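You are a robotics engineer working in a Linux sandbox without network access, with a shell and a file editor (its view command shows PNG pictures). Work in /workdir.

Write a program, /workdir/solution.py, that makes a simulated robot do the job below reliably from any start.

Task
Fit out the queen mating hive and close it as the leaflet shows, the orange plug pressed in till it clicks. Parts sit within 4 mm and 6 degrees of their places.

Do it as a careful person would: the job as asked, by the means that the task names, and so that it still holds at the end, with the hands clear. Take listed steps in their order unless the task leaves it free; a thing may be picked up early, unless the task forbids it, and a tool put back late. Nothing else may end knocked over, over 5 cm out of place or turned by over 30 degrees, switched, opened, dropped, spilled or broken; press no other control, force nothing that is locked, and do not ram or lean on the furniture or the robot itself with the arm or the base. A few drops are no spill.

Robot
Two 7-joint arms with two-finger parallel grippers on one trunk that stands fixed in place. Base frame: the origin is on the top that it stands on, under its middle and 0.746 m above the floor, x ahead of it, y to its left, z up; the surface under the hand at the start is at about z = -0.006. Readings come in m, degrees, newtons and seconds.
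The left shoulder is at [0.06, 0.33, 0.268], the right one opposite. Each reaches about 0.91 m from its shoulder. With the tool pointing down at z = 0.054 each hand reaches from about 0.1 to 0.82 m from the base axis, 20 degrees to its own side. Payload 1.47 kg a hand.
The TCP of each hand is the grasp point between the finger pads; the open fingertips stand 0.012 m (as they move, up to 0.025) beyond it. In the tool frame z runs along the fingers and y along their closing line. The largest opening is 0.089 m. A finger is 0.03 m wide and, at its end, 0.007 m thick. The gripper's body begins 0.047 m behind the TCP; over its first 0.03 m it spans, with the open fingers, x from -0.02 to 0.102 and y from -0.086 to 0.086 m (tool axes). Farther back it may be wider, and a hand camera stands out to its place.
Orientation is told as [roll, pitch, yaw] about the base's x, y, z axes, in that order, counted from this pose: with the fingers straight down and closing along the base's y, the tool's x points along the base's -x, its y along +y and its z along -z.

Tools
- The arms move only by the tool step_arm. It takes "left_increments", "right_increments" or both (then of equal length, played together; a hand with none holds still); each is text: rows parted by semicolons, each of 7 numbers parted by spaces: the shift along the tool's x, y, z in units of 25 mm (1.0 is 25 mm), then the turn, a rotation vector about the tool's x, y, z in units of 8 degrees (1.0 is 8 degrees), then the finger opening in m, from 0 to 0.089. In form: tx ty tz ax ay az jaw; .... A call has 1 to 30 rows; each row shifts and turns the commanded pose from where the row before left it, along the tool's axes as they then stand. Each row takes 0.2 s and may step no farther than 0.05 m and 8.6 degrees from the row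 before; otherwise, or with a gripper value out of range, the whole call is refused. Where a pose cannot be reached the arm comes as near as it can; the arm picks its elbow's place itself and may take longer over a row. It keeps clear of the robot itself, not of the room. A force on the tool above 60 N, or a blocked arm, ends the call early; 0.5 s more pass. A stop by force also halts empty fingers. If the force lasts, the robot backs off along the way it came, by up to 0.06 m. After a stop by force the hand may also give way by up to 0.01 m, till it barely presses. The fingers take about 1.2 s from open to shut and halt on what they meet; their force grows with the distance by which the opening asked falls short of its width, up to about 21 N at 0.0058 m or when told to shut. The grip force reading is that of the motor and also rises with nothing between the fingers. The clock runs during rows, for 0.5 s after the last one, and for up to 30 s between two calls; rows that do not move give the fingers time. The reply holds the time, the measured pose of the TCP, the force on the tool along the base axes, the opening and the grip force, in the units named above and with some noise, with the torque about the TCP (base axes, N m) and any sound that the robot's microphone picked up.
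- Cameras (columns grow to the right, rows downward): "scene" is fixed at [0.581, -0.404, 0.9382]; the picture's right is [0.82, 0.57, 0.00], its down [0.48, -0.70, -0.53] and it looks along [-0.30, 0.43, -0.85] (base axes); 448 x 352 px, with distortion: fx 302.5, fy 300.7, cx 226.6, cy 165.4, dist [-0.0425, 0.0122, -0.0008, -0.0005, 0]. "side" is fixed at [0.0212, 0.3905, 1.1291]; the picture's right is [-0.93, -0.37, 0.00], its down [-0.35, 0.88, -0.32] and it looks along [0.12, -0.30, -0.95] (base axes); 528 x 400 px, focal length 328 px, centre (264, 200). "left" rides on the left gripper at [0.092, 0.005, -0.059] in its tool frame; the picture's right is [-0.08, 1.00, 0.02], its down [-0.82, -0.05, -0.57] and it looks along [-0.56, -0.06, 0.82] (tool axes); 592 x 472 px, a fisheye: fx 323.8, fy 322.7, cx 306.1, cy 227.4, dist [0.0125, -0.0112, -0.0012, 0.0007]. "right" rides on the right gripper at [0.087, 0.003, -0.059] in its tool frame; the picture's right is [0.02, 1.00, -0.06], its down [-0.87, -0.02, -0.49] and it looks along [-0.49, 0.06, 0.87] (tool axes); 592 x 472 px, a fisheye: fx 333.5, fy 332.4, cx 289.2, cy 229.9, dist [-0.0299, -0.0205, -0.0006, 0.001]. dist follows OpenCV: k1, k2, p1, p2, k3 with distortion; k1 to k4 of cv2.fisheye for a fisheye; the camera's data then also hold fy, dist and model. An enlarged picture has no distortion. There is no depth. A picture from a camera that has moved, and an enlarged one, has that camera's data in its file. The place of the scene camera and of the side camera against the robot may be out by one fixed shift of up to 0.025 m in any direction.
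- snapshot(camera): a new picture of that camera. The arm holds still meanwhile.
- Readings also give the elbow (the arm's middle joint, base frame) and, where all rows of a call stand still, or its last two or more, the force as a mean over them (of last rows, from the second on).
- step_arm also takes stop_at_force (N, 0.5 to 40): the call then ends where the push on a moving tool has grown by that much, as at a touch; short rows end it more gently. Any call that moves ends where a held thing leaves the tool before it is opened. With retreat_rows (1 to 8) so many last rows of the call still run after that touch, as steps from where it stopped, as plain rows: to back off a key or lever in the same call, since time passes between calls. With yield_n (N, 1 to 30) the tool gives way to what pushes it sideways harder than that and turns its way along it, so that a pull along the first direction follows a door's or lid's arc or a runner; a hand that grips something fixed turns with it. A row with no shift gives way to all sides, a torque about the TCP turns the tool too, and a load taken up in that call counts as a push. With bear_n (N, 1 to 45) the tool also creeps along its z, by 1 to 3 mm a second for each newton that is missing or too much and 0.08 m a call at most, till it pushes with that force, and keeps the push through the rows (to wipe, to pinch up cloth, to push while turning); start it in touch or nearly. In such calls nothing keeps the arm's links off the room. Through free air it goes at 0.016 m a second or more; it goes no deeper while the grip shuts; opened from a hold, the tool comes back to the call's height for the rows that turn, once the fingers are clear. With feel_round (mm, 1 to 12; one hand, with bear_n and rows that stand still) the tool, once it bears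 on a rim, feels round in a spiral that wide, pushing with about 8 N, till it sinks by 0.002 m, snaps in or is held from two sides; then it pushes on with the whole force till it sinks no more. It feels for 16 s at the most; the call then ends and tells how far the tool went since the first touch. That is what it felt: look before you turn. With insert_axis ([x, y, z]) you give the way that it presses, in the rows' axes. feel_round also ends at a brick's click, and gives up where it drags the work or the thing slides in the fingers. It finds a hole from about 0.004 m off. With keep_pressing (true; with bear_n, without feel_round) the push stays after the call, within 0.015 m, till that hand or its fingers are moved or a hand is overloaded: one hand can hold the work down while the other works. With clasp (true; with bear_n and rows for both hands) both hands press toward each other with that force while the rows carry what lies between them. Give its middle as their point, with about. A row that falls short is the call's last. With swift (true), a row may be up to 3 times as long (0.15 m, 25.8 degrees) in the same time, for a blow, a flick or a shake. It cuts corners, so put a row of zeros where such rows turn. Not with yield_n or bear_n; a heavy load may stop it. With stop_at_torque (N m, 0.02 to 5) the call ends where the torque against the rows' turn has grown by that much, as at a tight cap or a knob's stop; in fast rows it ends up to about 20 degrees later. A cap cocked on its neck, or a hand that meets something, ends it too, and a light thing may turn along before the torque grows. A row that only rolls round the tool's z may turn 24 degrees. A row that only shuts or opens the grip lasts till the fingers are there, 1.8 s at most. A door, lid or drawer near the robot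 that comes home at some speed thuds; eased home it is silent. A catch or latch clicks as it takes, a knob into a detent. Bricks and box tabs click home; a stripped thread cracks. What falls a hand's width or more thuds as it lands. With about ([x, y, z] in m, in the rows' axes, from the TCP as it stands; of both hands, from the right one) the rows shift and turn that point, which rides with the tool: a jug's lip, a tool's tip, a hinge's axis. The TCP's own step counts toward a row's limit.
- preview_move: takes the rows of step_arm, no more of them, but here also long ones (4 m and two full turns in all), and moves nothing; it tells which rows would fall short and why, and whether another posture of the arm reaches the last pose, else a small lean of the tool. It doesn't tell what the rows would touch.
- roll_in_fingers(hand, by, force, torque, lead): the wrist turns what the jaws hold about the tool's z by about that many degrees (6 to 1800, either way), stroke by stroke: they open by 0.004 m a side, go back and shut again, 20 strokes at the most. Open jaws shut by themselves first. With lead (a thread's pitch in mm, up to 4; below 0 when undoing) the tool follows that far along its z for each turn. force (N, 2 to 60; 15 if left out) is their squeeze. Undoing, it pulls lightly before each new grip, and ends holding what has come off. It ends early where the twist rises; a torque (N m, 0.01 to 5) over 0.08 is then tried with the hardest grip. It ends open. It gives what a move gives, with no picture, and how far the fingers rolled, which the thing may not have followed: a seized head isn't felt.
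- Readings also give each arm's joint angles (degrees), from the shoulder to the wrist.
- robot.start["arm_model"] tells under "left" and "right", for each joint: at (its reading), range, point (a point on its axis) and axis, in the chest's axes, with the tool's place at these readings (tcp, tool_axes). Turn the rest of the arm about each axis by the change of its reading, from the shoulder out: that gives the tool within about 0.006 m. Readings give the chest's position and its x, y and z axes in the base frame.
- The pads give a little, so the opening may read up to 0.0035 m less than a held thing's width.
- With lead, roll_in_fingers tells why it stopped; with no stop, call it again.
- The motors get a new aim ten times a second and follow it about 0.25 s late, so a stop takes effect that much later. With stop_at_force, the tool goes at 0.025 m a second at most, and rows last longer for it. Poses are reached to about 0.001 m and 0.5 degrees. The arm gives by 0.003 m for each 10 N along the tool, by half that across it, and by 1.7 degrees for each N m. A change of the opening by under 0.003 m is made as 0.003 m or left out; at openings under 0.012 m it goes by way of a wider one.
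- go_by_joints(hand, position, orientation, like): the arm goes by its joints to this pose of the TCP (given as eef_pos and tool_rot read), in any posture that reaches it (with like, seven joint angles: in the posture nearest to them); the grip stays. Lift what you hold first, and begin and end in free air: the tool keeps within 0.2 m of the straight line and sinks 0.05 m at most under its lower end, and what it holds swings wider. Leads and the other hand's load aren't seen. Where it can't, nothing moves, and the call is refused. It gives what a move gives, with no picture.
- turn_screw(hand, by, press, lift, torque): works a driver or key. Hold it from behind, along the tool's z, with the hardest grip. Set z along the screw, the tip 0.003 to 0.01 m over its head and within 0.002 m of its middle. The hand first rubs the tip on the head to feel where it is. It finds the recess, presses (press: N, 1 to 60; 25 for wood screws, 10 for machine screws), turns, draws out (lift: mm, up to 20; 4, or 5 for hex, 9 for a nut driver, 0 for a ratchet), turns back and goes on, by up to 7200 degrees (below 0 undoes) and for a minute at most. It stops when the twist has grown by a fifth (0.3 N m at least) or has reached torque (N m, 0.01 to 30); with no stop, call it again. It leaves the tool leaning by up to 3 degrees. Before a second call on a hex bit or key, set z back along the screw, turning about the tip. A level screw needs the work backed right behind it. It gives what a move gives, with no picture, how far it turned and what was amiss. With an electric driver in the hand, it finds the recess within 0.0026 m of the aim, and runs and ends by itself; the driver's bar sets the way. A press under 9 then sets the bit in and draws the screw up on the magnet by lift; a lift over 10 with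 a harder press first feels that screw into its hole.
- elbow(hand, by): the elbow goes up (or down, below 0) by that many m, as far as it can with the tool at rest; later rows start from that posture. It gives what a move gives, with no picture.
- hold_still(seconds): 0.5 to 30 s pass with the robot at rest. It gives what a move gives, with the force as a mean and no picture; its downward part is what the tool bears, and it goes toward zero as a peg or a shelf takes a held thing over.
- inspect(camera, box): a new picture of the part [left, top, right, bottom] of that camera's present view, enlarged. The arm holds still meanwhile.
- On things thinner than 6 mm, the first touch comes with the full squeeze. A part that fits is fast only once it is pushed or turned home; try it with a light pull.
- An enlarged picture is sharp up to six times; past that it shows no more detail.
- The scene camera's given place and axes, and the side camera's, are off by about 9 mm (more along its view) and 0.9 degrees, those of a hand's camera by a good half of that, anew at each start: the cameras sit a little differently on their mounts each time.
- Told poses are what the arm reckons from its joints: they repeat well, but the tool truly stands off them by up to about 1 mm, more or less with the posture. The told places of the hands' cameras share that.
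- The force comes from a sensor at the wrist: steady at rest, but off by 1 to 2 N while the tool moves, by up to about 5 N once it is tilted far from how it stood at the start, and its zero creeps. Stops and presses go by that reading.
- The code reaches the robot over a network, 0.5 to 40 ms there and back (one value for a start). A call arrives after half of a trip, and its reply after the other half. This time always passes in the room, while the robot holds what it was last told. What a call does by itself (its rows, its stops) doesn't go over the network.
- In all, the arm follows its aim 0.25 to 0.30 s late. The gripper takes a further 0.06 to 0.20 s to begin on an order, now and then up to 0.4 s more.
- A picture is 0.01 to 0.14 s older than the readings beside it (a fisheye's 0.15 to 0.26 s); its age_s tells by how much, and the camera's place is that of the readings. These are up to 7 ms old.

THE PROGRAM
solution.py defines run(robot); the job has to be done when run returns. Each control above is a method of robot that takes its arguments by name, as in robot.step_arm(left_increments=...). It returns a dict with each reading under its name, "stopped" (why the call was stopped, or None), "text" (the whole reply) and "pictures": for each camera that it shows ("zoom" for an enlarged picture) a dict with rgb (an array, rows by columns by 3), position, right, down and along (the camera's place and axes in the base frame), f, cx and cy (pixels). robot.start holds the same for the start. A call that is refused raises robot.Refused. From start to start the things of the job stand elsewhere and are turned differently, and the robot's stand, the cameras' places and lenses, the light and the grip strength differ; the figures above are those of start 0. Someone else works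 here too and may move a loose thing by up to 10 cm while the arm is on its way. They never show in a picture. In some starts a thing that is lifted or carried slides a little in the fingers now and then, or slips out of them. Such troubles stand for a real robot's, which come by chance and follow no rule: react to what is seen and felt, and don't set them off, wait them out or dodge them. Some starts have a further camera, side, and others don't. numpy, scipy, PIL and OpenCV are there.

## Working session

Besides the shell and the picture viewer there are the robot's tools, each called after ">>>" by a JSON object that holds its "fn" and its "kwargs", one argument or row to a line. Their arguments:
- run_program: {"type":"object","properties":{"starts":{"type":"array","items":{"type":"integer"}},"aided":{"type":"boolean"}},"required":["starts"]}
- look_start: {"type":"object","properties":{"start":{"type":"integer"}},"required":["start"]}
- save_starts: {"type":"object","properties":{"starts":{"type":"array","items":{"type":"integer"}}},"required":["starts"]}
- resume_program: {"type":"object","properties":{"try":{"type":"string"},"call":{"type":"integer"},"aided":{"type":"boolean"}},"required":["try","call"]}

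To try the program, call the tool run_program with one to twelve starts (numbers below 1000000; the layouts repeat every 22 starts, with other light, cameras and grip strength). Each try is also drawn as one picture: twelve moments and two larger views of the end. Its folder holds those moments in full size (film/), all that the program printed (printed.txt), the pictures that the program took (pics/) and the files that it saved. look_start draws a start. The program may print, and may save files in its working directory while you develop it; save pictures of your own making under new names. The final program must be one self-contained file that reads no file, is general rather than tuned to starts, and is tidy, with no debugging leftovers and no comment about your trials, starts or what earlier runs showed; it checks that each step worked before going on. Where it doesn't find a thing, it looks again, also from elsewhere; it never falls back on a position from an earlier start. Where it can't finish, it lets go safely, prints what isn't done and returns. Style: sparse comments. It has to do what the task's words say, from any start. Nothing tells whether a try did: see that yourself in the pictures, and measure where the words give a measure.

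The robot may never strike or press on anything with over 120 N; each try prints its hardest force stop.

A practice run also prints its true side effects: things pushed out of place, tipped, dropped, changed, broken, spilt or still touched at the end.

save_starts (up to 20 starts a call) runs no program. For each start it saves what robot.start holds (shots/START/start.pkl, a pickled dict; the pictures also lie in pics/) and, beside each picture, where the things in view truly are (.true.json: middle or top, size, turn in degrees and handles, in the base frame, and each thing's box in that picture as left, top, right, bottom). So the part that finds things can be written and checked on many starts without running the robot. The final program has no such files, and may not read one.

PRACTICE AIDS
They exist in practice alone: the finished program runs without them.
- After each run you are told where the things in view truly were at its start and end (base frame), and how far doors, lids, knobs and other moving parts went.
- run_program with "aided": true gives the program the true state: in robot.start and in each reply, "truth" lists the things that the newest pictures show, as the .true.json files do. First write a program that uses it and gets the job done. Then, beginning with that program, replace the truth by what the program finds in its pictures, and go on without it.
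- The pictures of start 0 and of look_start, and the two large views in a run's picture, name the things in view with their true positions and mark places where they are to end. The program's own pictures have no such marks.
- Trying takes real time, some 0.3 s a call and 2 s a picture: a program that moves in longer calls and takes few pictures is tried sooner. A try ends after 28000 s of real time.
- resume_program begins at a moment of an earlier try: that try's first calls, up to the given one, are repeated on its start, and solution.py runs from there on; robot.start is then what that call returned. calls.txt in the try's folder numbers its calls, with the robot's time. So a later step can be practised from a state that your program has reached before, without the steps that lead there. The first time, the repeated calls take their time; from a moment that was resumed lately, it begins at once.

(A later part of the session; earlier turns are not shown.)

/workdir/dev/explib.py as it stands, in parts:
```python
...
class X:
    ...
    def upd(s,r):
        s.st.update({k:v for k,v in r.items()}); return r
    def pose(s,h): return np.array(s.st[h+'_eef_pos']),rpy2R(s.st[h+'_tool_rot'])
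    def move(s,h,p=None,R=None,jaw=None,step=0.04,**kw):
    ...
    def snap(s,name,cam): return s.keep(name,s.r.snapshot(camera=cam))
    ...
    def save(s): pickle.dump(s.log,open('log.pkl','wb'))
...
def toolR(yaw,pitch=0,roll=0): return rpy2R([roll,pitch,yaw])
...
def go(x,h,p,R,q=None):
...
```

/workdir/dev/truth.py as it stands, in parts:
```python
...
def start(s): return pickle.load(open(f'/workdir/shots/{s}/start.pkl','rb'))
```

>>> {"fn": "run_program", "kwargs": {
  "starts": [3,5],
  "aided": true
}}

```text
start 3: the program ran to its end; ended at 130 s after 65 calls; force stops 0; side effects: none; picture: runs/010_start3/film.png
truly, at the start (base frame, m): blue hive box middle [0.404, -0.225, 0.057], turned -119.0 degrees; comb frame middle [0.341, -0.546, 0.057], turned -81.0 degrees; comb frame middle [0.35, -0.595, 0.057], turned -81.0 degrees; comb frame middle [0.358, -0.645, 0.057], turned -81.0 degrees; comb frame middle [0.366, -0.694, 0.057], turned -81.0 degrees; wire queen excluder middle [0.334, -0.5, 0.054], turned -81.0 degrees; white syrup feeder middle [0.115, -0.617, 0.046], turned 2.0 degrees; cork float middle [0.224, -0.306, 0.042], turned 124.0 degrees; cork float middle [0.193, -0.684, 0.042], turned -75.0 degrees; crown board middle [0.29, 0.16, 0.006], turned -177.0 degrees; narrow feeder lid middle [0.125, -0.031, 0.006], turned 7.0 degrees; hive roof middle [0.56, 0.107, 0.034], turned -2.0 degrees; orange queen cell plug middle [0.12, -0.215, 0.002], turned 174.0 degrees; plug block middle [0.216, -0.075, 0.012], turned -93.0 degrees; frame stand middle [0.349, -0.595, 0.038], turned -81.0 degrees
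truly, at the end (base frame, m): blue hive box middle [0.404, -0.225, 0.057], turned -119.0 degrees; comb frame middle [0.346, -0.549, 0.056], turned -81.0 degrees; comb frame middle [0.354, -0.599, 0.051], turned -81.0 degrees; comb frame middle [0.362, -0.647, 0.056], turned -81.0 degrees; comb frame middle [0.37, -0.696, 0.056], turned -81.0 degrees; wire queen excluder middle [0.339, -0.504, 0.048], turned -78.0 degrees; white syrup feeder middle [0.115, -0.617, 0.046], turned 2.0 degrees; cork float middle [0.224, -0.306, 0.042], turned 124.0 degrees; cork float middle [0.193, -0.684, 0.042], turned -75.0 degrees; crown board middle [0.29, 0.16, 0.006], turned -177.0 degrees; narrow feeder lid middle [0.125, -0.031, 0.006], turned 7.0 degrees; hive roof middle [0.56, 0.107, 0.034], turned -2.0 degrees; orange queen cell plug middle [0.12, -0.215, 0.002], turned 174.0 degrees; frame stand middle [0.354, -0.597, 0.038], turned -81.0 degrees; plug block middle [0.216, -0.075, 0.012], turned -93.0 degrees
[-4.0, 2.4, 20.9] 0.1286
    [-3.6, 2.2, 19.9] 0.1282
right 0 0 0.12 0 0 0 0 {} [ 336.8 -501.9  127.9] [-6.5, 2.4, 26.2] [0.21, 0.24, 0.0] 0.0 22.4 50.8 None []
    [-5.6, 2.1, 24.5] 0.1274
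    [-4.3, 1.7, 23.0] 0.1268
    [-3.6, 1.3, 21.8] 0.1264
right 0 0 0.12 0 0 0 0 {} [ 337.2 -502.1  126.4] [-7.6, 3.1, 28.5] [0.15, 0.24, -0.01] 0.0 21.8 59.1 None []
    [-6.1, 4.4, 30.0] 0.1264
    [-5.7, 4.1, 29.6] 0.1265
    [-5.0, 3.9, 29.4] 0.1265
{'name': 'comb frame', 'centre': [0.35, -0.595, 0.057], 'size': [0.022, 0.142, 0.103], 'yaw': -81.0, 'tilt': 0, 'foot_top_z': [0.005, 0.108]}
  go right [ 0.35  -0.595  0.208] [-43. -13.   0. 134.   0.  59.  38.] dq 0.7 e [0.3 0.1 0.1] 0.2 t 1.2 None []
right 0 0 0.4 0 0 0 0 {'stop_at_force': 3} [ 349.9 -594.8  131.7] [0.2, 0.1, 0.6] [-0.01, 0.06, -0.01] 0.0 21.8 71.2 stopped in row 1 (right hand): the force on the tool changed by as much as was asked; the commanded pose now lies on the row's line, as far along as the tool got ["stopped in row 1 (right hand): the force on the tool changed by as much as was asked; the commanded pose now lies on the row's line, as far along as the tool got"]
right 0 0 0.12 0 0 0 0 {} [ 350.1 -594.9  131.7] [-1.6, 1.9, 6.3] [0.03, 0.12, 0.0] 0.0 22.3 72.0 None []
    [-1.4, 1.3, 5.7] 0.1315
    [-1.2, 1.4, 5.3] 0.1314
    [-1.0, 1.1, 5.0] 0.1313
right 0 0 0.12 0 0 0 0 {} [ 350.2 -595.3  131.2] [-1.7, 3.8, 10.3] [0.14, 0.12, 0.0] 0.0 22.0 80.3 None []
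    [-1.2, 3.3, 9.6] 0.1311
    [-1.1, 3.0, 9.0] 0.1309
    [-1.1, 2.1, 9.3] 0.1306
right 0 0 0.12 0 0 0 0 {} [ 350.3 -595.6  130.5] [-3.3, 4.2, 15.5] [0.16, 0.19, 0.01] 0.0 21.7 88.6 None []
    [-3.0, 3.6, 14.7] 0.1301
    [-2.8, 3.6, 13.6] 0.1296
    [-2.2, 3.2, 12.8] 0.1293
right 0 0 0.12 0 0 0 0 {} [ 350.6 -596.3  129.2] [-5.2, 5.5, 19.9] [0.25, 0.22, 0.0] 0.0 22.6 96.8 None []
    [-3.5, 3.1, 17.3] 0.1288
    [-2.7, 2.7, 16.0] 0.1284
    [-2.2, 2.2, 15.1] 0.1282
right 0 0 0.12 0 0 0 0 {} [ 351.1 -596.7  128. ] [-4.9, 4.3, 21.2] [0.12, 0.21, 0.02] 0.0 22.2 105.1 None []
    [-4.3, 3.4, 20.0] 0.1273
    [-3.5, 2.8, 18.8] 0.1269
    [-2.7, 2.0, 18.0] 0.1263
right 0 0 0.12 0 0 0 0 {} [ 351.4 -597.3  126.3] [-5.9, 3.7, 25.0] [0.18, 0.24, 0.04] 0.0 22.2 113.4 None []
    [-5.4, 3.4, 24.7] 0.1263
    [-5.1, 3.4, 24.4] 0.1263
    [-4.9, 2.9, 24.3] 0.1263
right 0 0 0.12 0 0 0 0 {} [ 351.9 -597.6  126.3] [-6.4, 6.4, 30.9] [0.27, 0.26, 0.0] 0.0 21.8 121.7 None []
    [-6.1, 6.0, 30.5] 0.1268
    [-5.6, 5.7, 30.4] 0.1268
    [-5.2, 5.4, 30.0] 0.1268

start 5: the program ran to its end; ended at 131 s after 65 calls; force stops 0; side effects: none; picture: runs/010_start5/film.png
truly, at the start (base frame, m): blue hive box middle [0.433, 0.032, 0.064], turned -178.0 degrees; comb frame middle [0.357, -0.174, 0.065], turned 92.0 degrees; comb frame middle [0.359, -0.224, 0.065], turned 92.0 degrees; comb frame middle [0.361, -0.275, 0.065], turned 92.0 degrees; comb frame middle [0.362, -0.325, 0.065], turned 92.0 degrees; wire queen excluder middle [0.356, -0.126, 0.062], turned -88.0 degrees; white syrup feeder middle [0.139, 0.111, 0.053], turned -4.0 degrees; cork float middle [0.244, -0.007, 0.049], turned -135.0 degrees; cork float middle [0.169, -0.38, 0.049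], turned 109.0 degrees; crown board middle [0.212, 0.518, 0.015], turned -127.0 degrees; narrow feeder lid middle [0.345, 0.357, 0.015], turned -96.0 degrees; hive roof middle [0.521, 0.345, 0.042], turned -93.0 degrees; orange queen cell plug middle [0.385, 0.262, 0.011], turned -152.0 degrees; frame stand middle [0.359, -0.223, 0.051], turned -88.0 degrees; plug block middle [0.3, 0.257, 0.018], turned -90.0 degrees; leaflet middle [0.738, 0.067, 0.142], turned -96.0 degrees
truly, at the end (base frame, m): blue hive box middle [0.433, 0.032, 0.064], turned -178.0 degrees; comb frame middle [0.365, -0.17, 0.064], turned 91.0 degrees; comb frame middle [0.366, -0.22, 0.062], turned 91.0 degrees; comb frame middle [0.368, -0.271, 0.064], turned 91.0 degrees; comb frame middle [0.369, -0.322, 0.064], turned 91.0 degrees; wire queen excluder middle [0.364, -0.122, 0.059], turned -89.0 degrees; white syrup feeder middle [0.139, 0.111, 0.053], turned -4.0 degrees; cork float middle [0.244, -0.007, 0.049], turned -135.0 degrees; cork float middle [0.169, -0.38, 0.049], turned 109.0 degrees; crown board middle [0.212, 0.518, 0.015], turned -127.0 degrees; narrow feeder lid middle [0.345, 0.357, 0.015], turned -96.0 degrees; hive roof middle [0.521, 0.345, 0.042], turned -93.0 degrees; orange queen cell plug middle [0.385, 0.262, 0.011], turned -152.0 degrees; frame stand middle [0.366, -0.22, 0.051], turned -89.0 degrees; plug block middle [0.3, 0.257, 0.018], turned -90.0 degrees
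53
right 0 0 0.12 0 0 0 0 {} [ 358.7 -123.8  135.3] [-7.1, -3.0, 28.1] [-0.12, 0.25, -0.11] 0.0 15.5 52.0 None []
    [-6.6, -2.8, 27.9] 0.1353
    [-6.0, -2.5, 27.8] 0.1352
    [-5.6, -2.4, 27.3] 0.1352
right 0 0 0.12 0 0 0 0 {} [ 359.5 -123.5  135.2] [-8.0, -5.6, 34.3] [-0.16, 0.26, -0.1] 0.0 15.3 60.3 None []
    [-7.4, -5.2, 33.8] 0.1353
    [-6.7, -4.7, 33.4] 0.1353
    [-6.3, -4.4, 33.0] 0.1353
{'name': 'comb frame', 'centre': [0.359, -0.224, 0.065], 'size': [0.021, 0.135, 0.098], 'yaw': 92.0, 'tilt': 0, 'foot_top_z': [0.016, 0.114]}
  go right [ 0.359 -0.224  0.214] [ 19. -30.   0. 147.   0.  63. 108.] dq 1.5 e [-0.1 -0.2 -0.3] 0.2 t 1.0 None []
right 0 0 0.4 0 0 0 0 {'stop_at_force': 3} [ 358.8 -223.9  138.1] [0.0, -0.3, 0.3] [0.05, 0.01, 0.01] 0.0 16.7 72.3 stopped in row 1 (right hand): the force on the tool changed by as much as was asked; the commanded pose now lies on the row's line, as far along as the tool got ["stopped in row 1 (right hand): the force on the tool changed by as much as was asked; the commanded pose now lies on the row's line, as far along as the tool got"]
right 0 0 0.12 0 0 0 0 {} [ 359.  -223.8  138. ] [-2.5, -0.8, 6.7] [-0.02, 0.09, 0.01] 0.0 15.0 73.0 None []
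    [-1.9, -0.9, 6.0] 0.1376
    [-1.5, -0.3, 5.1] 0.1372
    [-1.2, -0.3, 4.5] 0.137
right 0 0 0.12 0 0 0 0 {} [ 359.3 -223.7  136.8] [-5.3, -2.0, 11.5] [-0.02, 0.18, 0.0] 0.0 14.9 81.3 None []
    [-4.5, -1.4, 10.4] 0.1363
    [-3.7, -1.3, 9.1] 0.1358
    [-3.0, -0.7, 7.8] 0.1352
right 0 0 0.12 0 0 0 0 {} [ 359.7 -223.5  135.1] [-4.3, -1.1, 12.9] [0.05, 0.14, 0.01] 0.0 14.7 89.6 None []
    [-3.8, -1.0, 12.6] 0.1351
    [-4.4, -1.0, 13.1] 0.1351
    [-4.1, -0.8, 13.1] 0.1351
right 0 0 0.12 0 0 0 0 {} [ 360.1 -223.4  135. ] [-7.7, -2.0, 20.2] [0.0, 0.24, 0.0] 0.0 15.1 97.9 None []
    [-7.2, -2.1, 19.8] 0.1353
    [-6.7, -2.0, 19.5] 0.1353
    [-6.3, -1.9, 19.4] 0.1353
right 0 0 0.12 0 0 0 0 {} [ 360.5 -223.3  135.3] [-9.1, -4.3, 26.3] [-0.02, 0.26, 0.03] 0.0 15.6 106.2 None []
    [-8.4, -4.1, 26.0] 0.1352
    [-7.8, -3.9, 25.5] 0.1352
    [-7.3, -3.4, 25.2] 0.1352
right 0 0 0.12 0 0 0 0 {} [ 361.3 -223.   135.2] [-12.0, -3.0, 32.6] [0.0, 0.35, -0.01] 0.0 15.0 114.5 None []
    [-11.1, -2.8, 32.3] 0.1352
    [-10.4, -2.5, 31.6] 0.1351
    [-9.2, -3.6, 31.4] 0.1351
right 0 0 0.12 0 0 0 0 {} [ 362.4 -222.8  135.1] [-13.0, -5.0, 38.7] [-0.05, 0.38, 0.02] 0.0 14.3 122.8 None []
    [-12.0, -4.6, 38.1] 0.135
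    [-11.3, -4.1, 37.7] 0.135
    [-10.4, -4.0, 37.3] 0.1351
```

```bash
cd /workdir; cat runs/010_start3/printed.txt runs/010_start5/printed.txt | cut -c1-150
```

```text
{'name': 'wire queen excluder', 'centre': [0.334, -0.5, 0.054], 'size': [0.011, 0.142, 0.109], 'yaw': -81.0, 'tilt': 0, 'foot_top_z': [0.0, 0.109]}
  go right [ 0.334 -0.5    0.209] [-32. -28.   0. 147.   0.  61.  49.] dq 0.5 e [-0.3  0.  -0.4] 0.2 t 4.4 None []
right 0 0 0.4 0 0 0 0 {'stop_at_force': 3} [ 334.  -500.1  132.9] [0.1, 0.1, 0.5] [0.01, 0.04, 0.0] 0.0 21.8 8.7 stopped in row 1 (right hand): the fo
right 0 0 0.12 0 0 0 0 {} [ 334.1 -500.2  132.9] [-2.6, 1.2, 6.8] [0.11, 0.09, 0.0] 0.0 21.9 9.4 None []
    [-2.1, 0.7, 6.5] 0.1328
    [-1.8, 0.6, 6.0] 0.1327
    [-1.5, 0.4, 5.8] 0.1325
right 0 0 0.12 0 0 0 0 {} [ 334.4 -500.5  132.5] [-4.1, 0.3, 10.9] [0.12, 0.15, 0.0] 0.0 21.9 17.7 None []
    [-3.5, 0.3, 10.2] 0.1323
    [-3.6, -0.1, 10.7] 0.1321
    [-3.4, -0.1, 10.2] 0.1319
right 0 0 0.12 0 0 0 0 {} [ 334.9 -500.7  131.8] [-4.5, 2.4, 16.7] [0.19, 0.18, -0.03] 0.0 21.9 26.0 None []
    [-3.9, 1.8, 16.0] 0.1313
    [-3.3, 2.2, 14.9] 0.131
    [-2.9, 1.8, 14.1] 0.1308
right 0 0 0.12 0 0 0 0 {} [ 335.4 -501.   130.7] [-6.7, 3.7, 21.7] [0.26, 0.19, -0.02] 0.0 22.0 34.3 None []
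    [-5.7, 2.8, 20.3] 0.1303
    [-5.1, 1.2, 18.5] 0.1302
    [-4.4, 1.4, 17.7] 0.1298
right 0 0 0.12 0 0 0 0 {} [ 336.1 -501.4  129.4] [-7.2, 2.3, 23.1] [0.25, 0.24, 0.0] 0.0 21.5 42.5 None []
    [-4.9, 3.0, 22.1] 0.129
    [-4.0, 2.4, 20.9] 0.1286
    [-3.6, 2.2, 19.9] 0.1282
right 0 0 0.12 0 0 0 0 {} [ 336.8 -501.9  127.9] [-6.5, 2.4, 26.2] [0.21, 0.24, 0.0] 0.0 22.4 50.8 None []
    [-5.6, 2.1, 24.5] 0.1274
    [-4.3, 1.7, 23.0] 0.1268
    [-3.6, 1.3, 21.8] 0.1264
right 0 0 0.12 0 0 0 0 {} [ 337.2 -502.1  126.4] [-7.6, 3.1, 28.5] [0.15, 0.24, -0.01] 0.0 21.8 59.1 None []
    [-6.1, 4.4, 30.0] 0.1264
    [-5.7, 4.1, 29.6] 0.1265
    [-5.0, 3.9, 29.4] 0.1265
{'name': 'comb frame', 'centre': [0.35, -0.595, 0.057], 'size': [0.022, 0.142, 0.103], 'yaw': -81.0, 'tilt': 0, 'foot_top_z': [0.005, 0.108]}
  go right [ 0.35  -0.595  0.208] [-43. -13.   0. 134.   0.  59.  38.] dq 0.7 e [0.3 0.1 0.1] 0.2 t 1.2 None []
right 0 0 0.4 0 0 0 0 {'stop_at_force': 3} [ 349.9 -594.8  131.7] [0.2, 0.1, 0.6] [-0.01, 0.06, -0.01] 0.0 21.8 71.2 stopped in row 1 (right hand): th
right 0 0 0.12 0 0 0 0 {} [ 350.1 -594.9  131.7] [-1.6, 1.9, 6.3] [0.03, 0.12, 0.0] 0.0 22.3 72.0 None []
    [-1.4, 1.3, 5.7] 0.1315
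    [-1.2, 1.4, 5.3] 0.1314
    [-1.0, 1.1, 5.0] 0.1313
right 0 0 0.12 0 0 0 0 {} [ 350.2 -595.3  131.2] [-1.7, 3.8, 10.3] [0.14, 0.12, 0.0] 0.0 22.0 80.3 None []
    [-1.2, 3.3, 9.6] 0.1311
    [-1.1, 3.0, 9.0] 0.1309
    [-1.1, 2.1, 9.3] 0.1306
right 0 0 0.12 0 0 0 0 {} [ 350.3 -595.6  130.5] [-3.3, 4.2, 15.5] [0.16, 0.19, 0.01] 0.0 21.7 88.6 None []
    [-3.0, 3.6, 14.7] 0.1301
    [-2.8, 3.6, 13.6] 0.1296
    [-2.2, 3.2, 12.8] 0.1293
right 0 0 0.12 0 0 0 0 {} [ 350.6 -596.3  129.2] [-5.2, 5.5, 19.9] [0.25, 0.22, 0.0] 0.0 22.6 96.8 None []
    [-3.5, 3.1, 17.3] 0.1288
    [-2.7, 2.7, 16.0] 0.1284
    [-2.2, 2.2, 15.1] 0.1282
right 0 0 0.12 0 0 0 0 {} [ 351.1 -596.7  128. ] [-4.9, 4.3, 21.2] [0.12, 0.21, 0.02] 0.0 22.2 105.1 None []
    [-4.3, 3.4, 20.0] 0.1273
    [-3.5, 2.8, 18.8] 0.1269
    [-2.7, 2.0, 18.0] 0.1263
right 0 0 0.12 0 0 0 0 {} [ 351.4 -597.3  126.3] [-5.9, 3.7, 25.0] [0.18, 0.24, 0.04] 0.0 22.2 113.4 None []
    [-5.4, 3.4, 24.7] 0.1263
    [-5.1, 3.4, 24.4] 0.1263
    [-4.9, 2.9, 24.3] 0.1263
right 0 0 0.12 0 0 0 0 {} [ 351.9 -597.6  126.3] [-6.4, 6.4, 30.9] [0.27, 0.26, 0.0] 0.0 21.8 121.7 None []
    [-6.1, 6.0, 30.5] 0.1268
    [-5.6, 5.7, 30.4] 0.1268
    [-5.2, 5.4, 30.0] 0.1268
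{'name': 'wire queen excluder', 'centre': [0.356, -0.126, 0.062], 'size': [0.01, 0.135, 0.104], 'yaw': -88.0, 'tilt': 0, 'foot_top_z': [0.01, 0.114]}
  go right [ 0.356 -0.126  0.214] [ 34. -20.   0. 140.   0.  61. 122.] dq 2.9 e [ 0.  -0.3 -0.5] 0.1 t 5.8 None []
right 0 0 0.4 0 0 0 0 {'stop_at_force': 3} [ 356.  -126.   138.7] [-0.1, 0.0, 1.1] [0.02, 0.04, 0.01] 0.0 16.7 9.9 stopped in row 1 (right hand): the 
right 0 0 0.12 0 0 0 0 {} [ 356.1 -125.9  138.7] [-2.6, -1.5, 7.1] [-0.07, 0.1, 0.0] 0.0 14.8 10.6 None []
    [-2.6, -1.4, 7.1] 0.1386
    [-2.5, -1.5, 7.0] 0.1385
    [-2.1, -1.2, 6.6] 0.1384
right 0 0 0.12 0 0 0 0 {} [ 356.5 -125.5  138.3] [-5.7, -3.5, 13.9] [-0.12, 0.15, -0.03] 0.0 14.8 18.9 None []
    [-4.9, -2.7, 13.2] 0.1382
    [-4.3, -2.4, 12.6] 0.138
    [-3.8, -2.0, 12.0] 0.1378
right 0 0 0.12 0 0 0 0 {} [ 356.9 -125.   137.7] [-4.7, -3.0, 17.0] [-0.16, 0.18, -0.05] 0.0 14.5 27.2 None []
    [-4.4, -2.4, 16.3] 0.1376
    [-3.6, -2.0, 15.6] 0.1374
    [-3.1, -2.0, 14.7] 0.1372
right 0 0 0.12 0 0 0 0 {} [ 357.4 -124.6  137.1] [-6.7, -4.1, 21.4] [-0.18, 0.22, -0.07] 0.0 14.8 35.5 None []
    [-5.8, -3.5, 20.3] 0.1366
    [-4.9, -2.8, 19.4] 0.1363
    [-4.3, -2.4, 18.6] 0.1362
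right 0 0 0.12 0 0 0 0 {} [ 358.2 -124.3  136.1] [-5.7, -3.6, 24.3] [-0.18, 0.19, -0.08] 0.0 15.3 43.8 None []
    [-5.2, -3.5, 23.9] 0.1358
    [-4.5, -3.1, 23.1] 0.1354
    [-4.3, -3.0, 22.6] 0.1353
right 0 0 0.12 0 0 0 0 {} [ 358.7 -123.8  135.3] [-7.1, -3.0, 28.1] [-0.12, 0.25, -0.11] 0.0 15.5 52.0 None []
    [-6.6, -2.8, 27.9] 0.1353
    [-6.0, -2.5, 27.8] 0.1352
    [-5.6, -2.4, 27.3] 0.1352
right 0 0 0.12 0 0 0 0 {} [ 359.5 -123.5  135.2] [-8.0, -5.6, 34.3] [-0.16, 0.26, -0.1] 0.0 15.3 60.3 None []
    [-7.4, -5.2, 33.8] 0.1353
    [-6.7, -4.7, 33.4] 0.1353
    [-6.3, -4.4, 33.0] 0.1353
{'name': 'comb frame', 'centre': [0.359, -0.224, 0.065], 'size': [0.021, 0.135, 0.098], 'yaw': 92.0, 'tilt': 0, 'foot_top_z': [0.016, 0.114]}
  go right [ 0.359 -0.224  0.214] [ 19. -30.   0. 147.   0.  63. 108.] dq 1.5 e [-0.1 -0.2 -0.3] 0.2 t 1.0 None []
right 0 0 0.4 0 0 0 0 {'stop_at_force': 3} [ 358.8 -223.9  138.1] [0.0, -0.3, 0.3] [0.05, 0.01, 0.01] 0.0 16.7 72.3 stopped in row 1 (right hand): the
right 0 0 0.12 0 0 0 0 {} [ 359.  -223.8  138. ] [-2.5, -0.8, 6.7] [-0.02, 0.09, 0.01] 0.0 15.0 73.0 None []
    [-1.9, -0.9, 6.0] 0.1376
    [-1.5, -0.3, 5.1] 0.1372
    [-1.2, -0.3, 4.5] 0.137
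right 0 0 0.12 0 0 0 0 {} [ 359.3 -223.7  136.8] [-5.3, -2.0, 11.5] [-0.02, 0.18, 0.0] 0.0 14.9 81.3 None []
    [-4.5, -1.4, 10.4] 0.1363
    [-3.7, -1.3, 9.1] 0.1358
    [-3.0, -0.7, 7.8] 0.1352
right 0 0 0.12 0 0 0 0 {} [ 359.7 -223.5  135.1] [-4.3, -1.1, 12.9] [0.05, 0.14, 0.01] 0.0 14.7 89.6 None []
    [-3.8, -1.0, 12.6] 0.1351
    [-4.4, -1.0, 13.1] 0.1351
    [-4.1, -0.8, 13.1] 0.1351
right 0 0 0.12 0 0 0 0 {} [ 360.1 -223.4  135. ] [-7.7, -2.0, 20.2] [0.0, 0.24, 0.0] 0.0 15.1 97.9 None []
    [-7.2, -2.1, 19.8] 0.1353
    [-6.7, -2.0, 19.5] 0.1353
    [-6.3, -1.9, 19.4] 0.1353
right 0 0 0.12 0 0 0 0 {} [ 360.5 -223.3  135.3] [-9.1, -4.3, 26.3] [-0.02, 0.26, 0.03] 0.0 15.6 106.2 None []
    [-8.4, -4.1, 26.0] 0.1352
    [-7.8, -3.9, 25.5] 0.1352
    [-7.3, -3.4, 25.2] 0.1352
right 0 0 0.12 0 0 0 0 {} [ 361.3 -223.   135.2] [-12.0, -3.0, 32.6] [0.0, 0.35, -0.01] 0.0 15.0 114.5 None []
    [-11.1, -2.8, 32.3] 0.1352
    [-10.4, -2.5, 31.6] 0.1351
    [-9.2, -3.6, 31.4] 0.1351
right 0 0 0.12 0 0 0 0 {} [ 362.4 -222.8  135.1] [-13.0, -5.0, 38.7] [-0.05, 0.38, 0.02] 0.0 14.3 122.8 None []
    [-12.0, -4.6, 38.1] 0.135
    [-11.3, -4.1, 37.7] 0.135
    [-10.4, -4.0, 37.3] 0.1351
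```

```bash
cd /workdir
cat dev/explib.py > solution.py; cat >> solution.py <<'E'
def run(robot):
    import time
    np.set_printoptions(suppress=True,linewidth=200)
    x=X(robot); x.yaw={}
    T=robot.start['truth']; g=lambda n:[t for t in T if n in t['name']]
    def raw(h,rows,**kw):
        p=x.pose(h)[0]; r=x.upd(robot.step_arm(**{h+'_increments':rows},**kw)); o='left' if h=='right' else 'right'
        print(rows[:22],np.round((x.pose(h)[0])*1000,1),r[h+'_tool_rot'],r[h+'_contact_force'],r[h+'_wrist_torque'],r[h+'_finger_gap'],r[h+'_grip_force'],r['clock'],r['stopped'])
        return r
    def tr():
        r=x.snap('a','right'); print('      ',[(t['name'][:5],t['centre'],t['yaw'],t['tilt']) for t in r['truth'] if 'excl' in t['name'] or 'stand' in t['name']])
    st=g('stand')[0]; e=g('exclu')[0]
    p=np.array(e['centre'][:2]+[e['foot_top_z'][1]])
    R=toolR(st['yaw']-90); h='right'
    x.move(h,jaw=0.024)
    go(x,h,p+[0,0,0.1],R)
    x.move(h,p+[0,0,0.003],R,stop_at_force=5)
    raw(h,'0 0 0 0 0 0 0'); r=raw(h,'0 0 0 0 0 0 0'); tr(); g0=r[h+'_finger_gap']
    for want,n in ((0.3,10),(0.5,10),(0.7,10),(1.0,10),(1.5,5)):
        for i in range(n):
            tq=abs(r[h+'_wrist_torque'][2]); d=np.clip((want-tq)*2.5,0,1.5)
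            if r[h+'_finger_gap']>g0+0.004: d=0
            r=raw(h,'0 0 0 0 0 %.4f 0'%(d/8)+';0 0 0 0 0 0 0'*16)
        tr()
    x.save()
E
```

```text
(no output)
```

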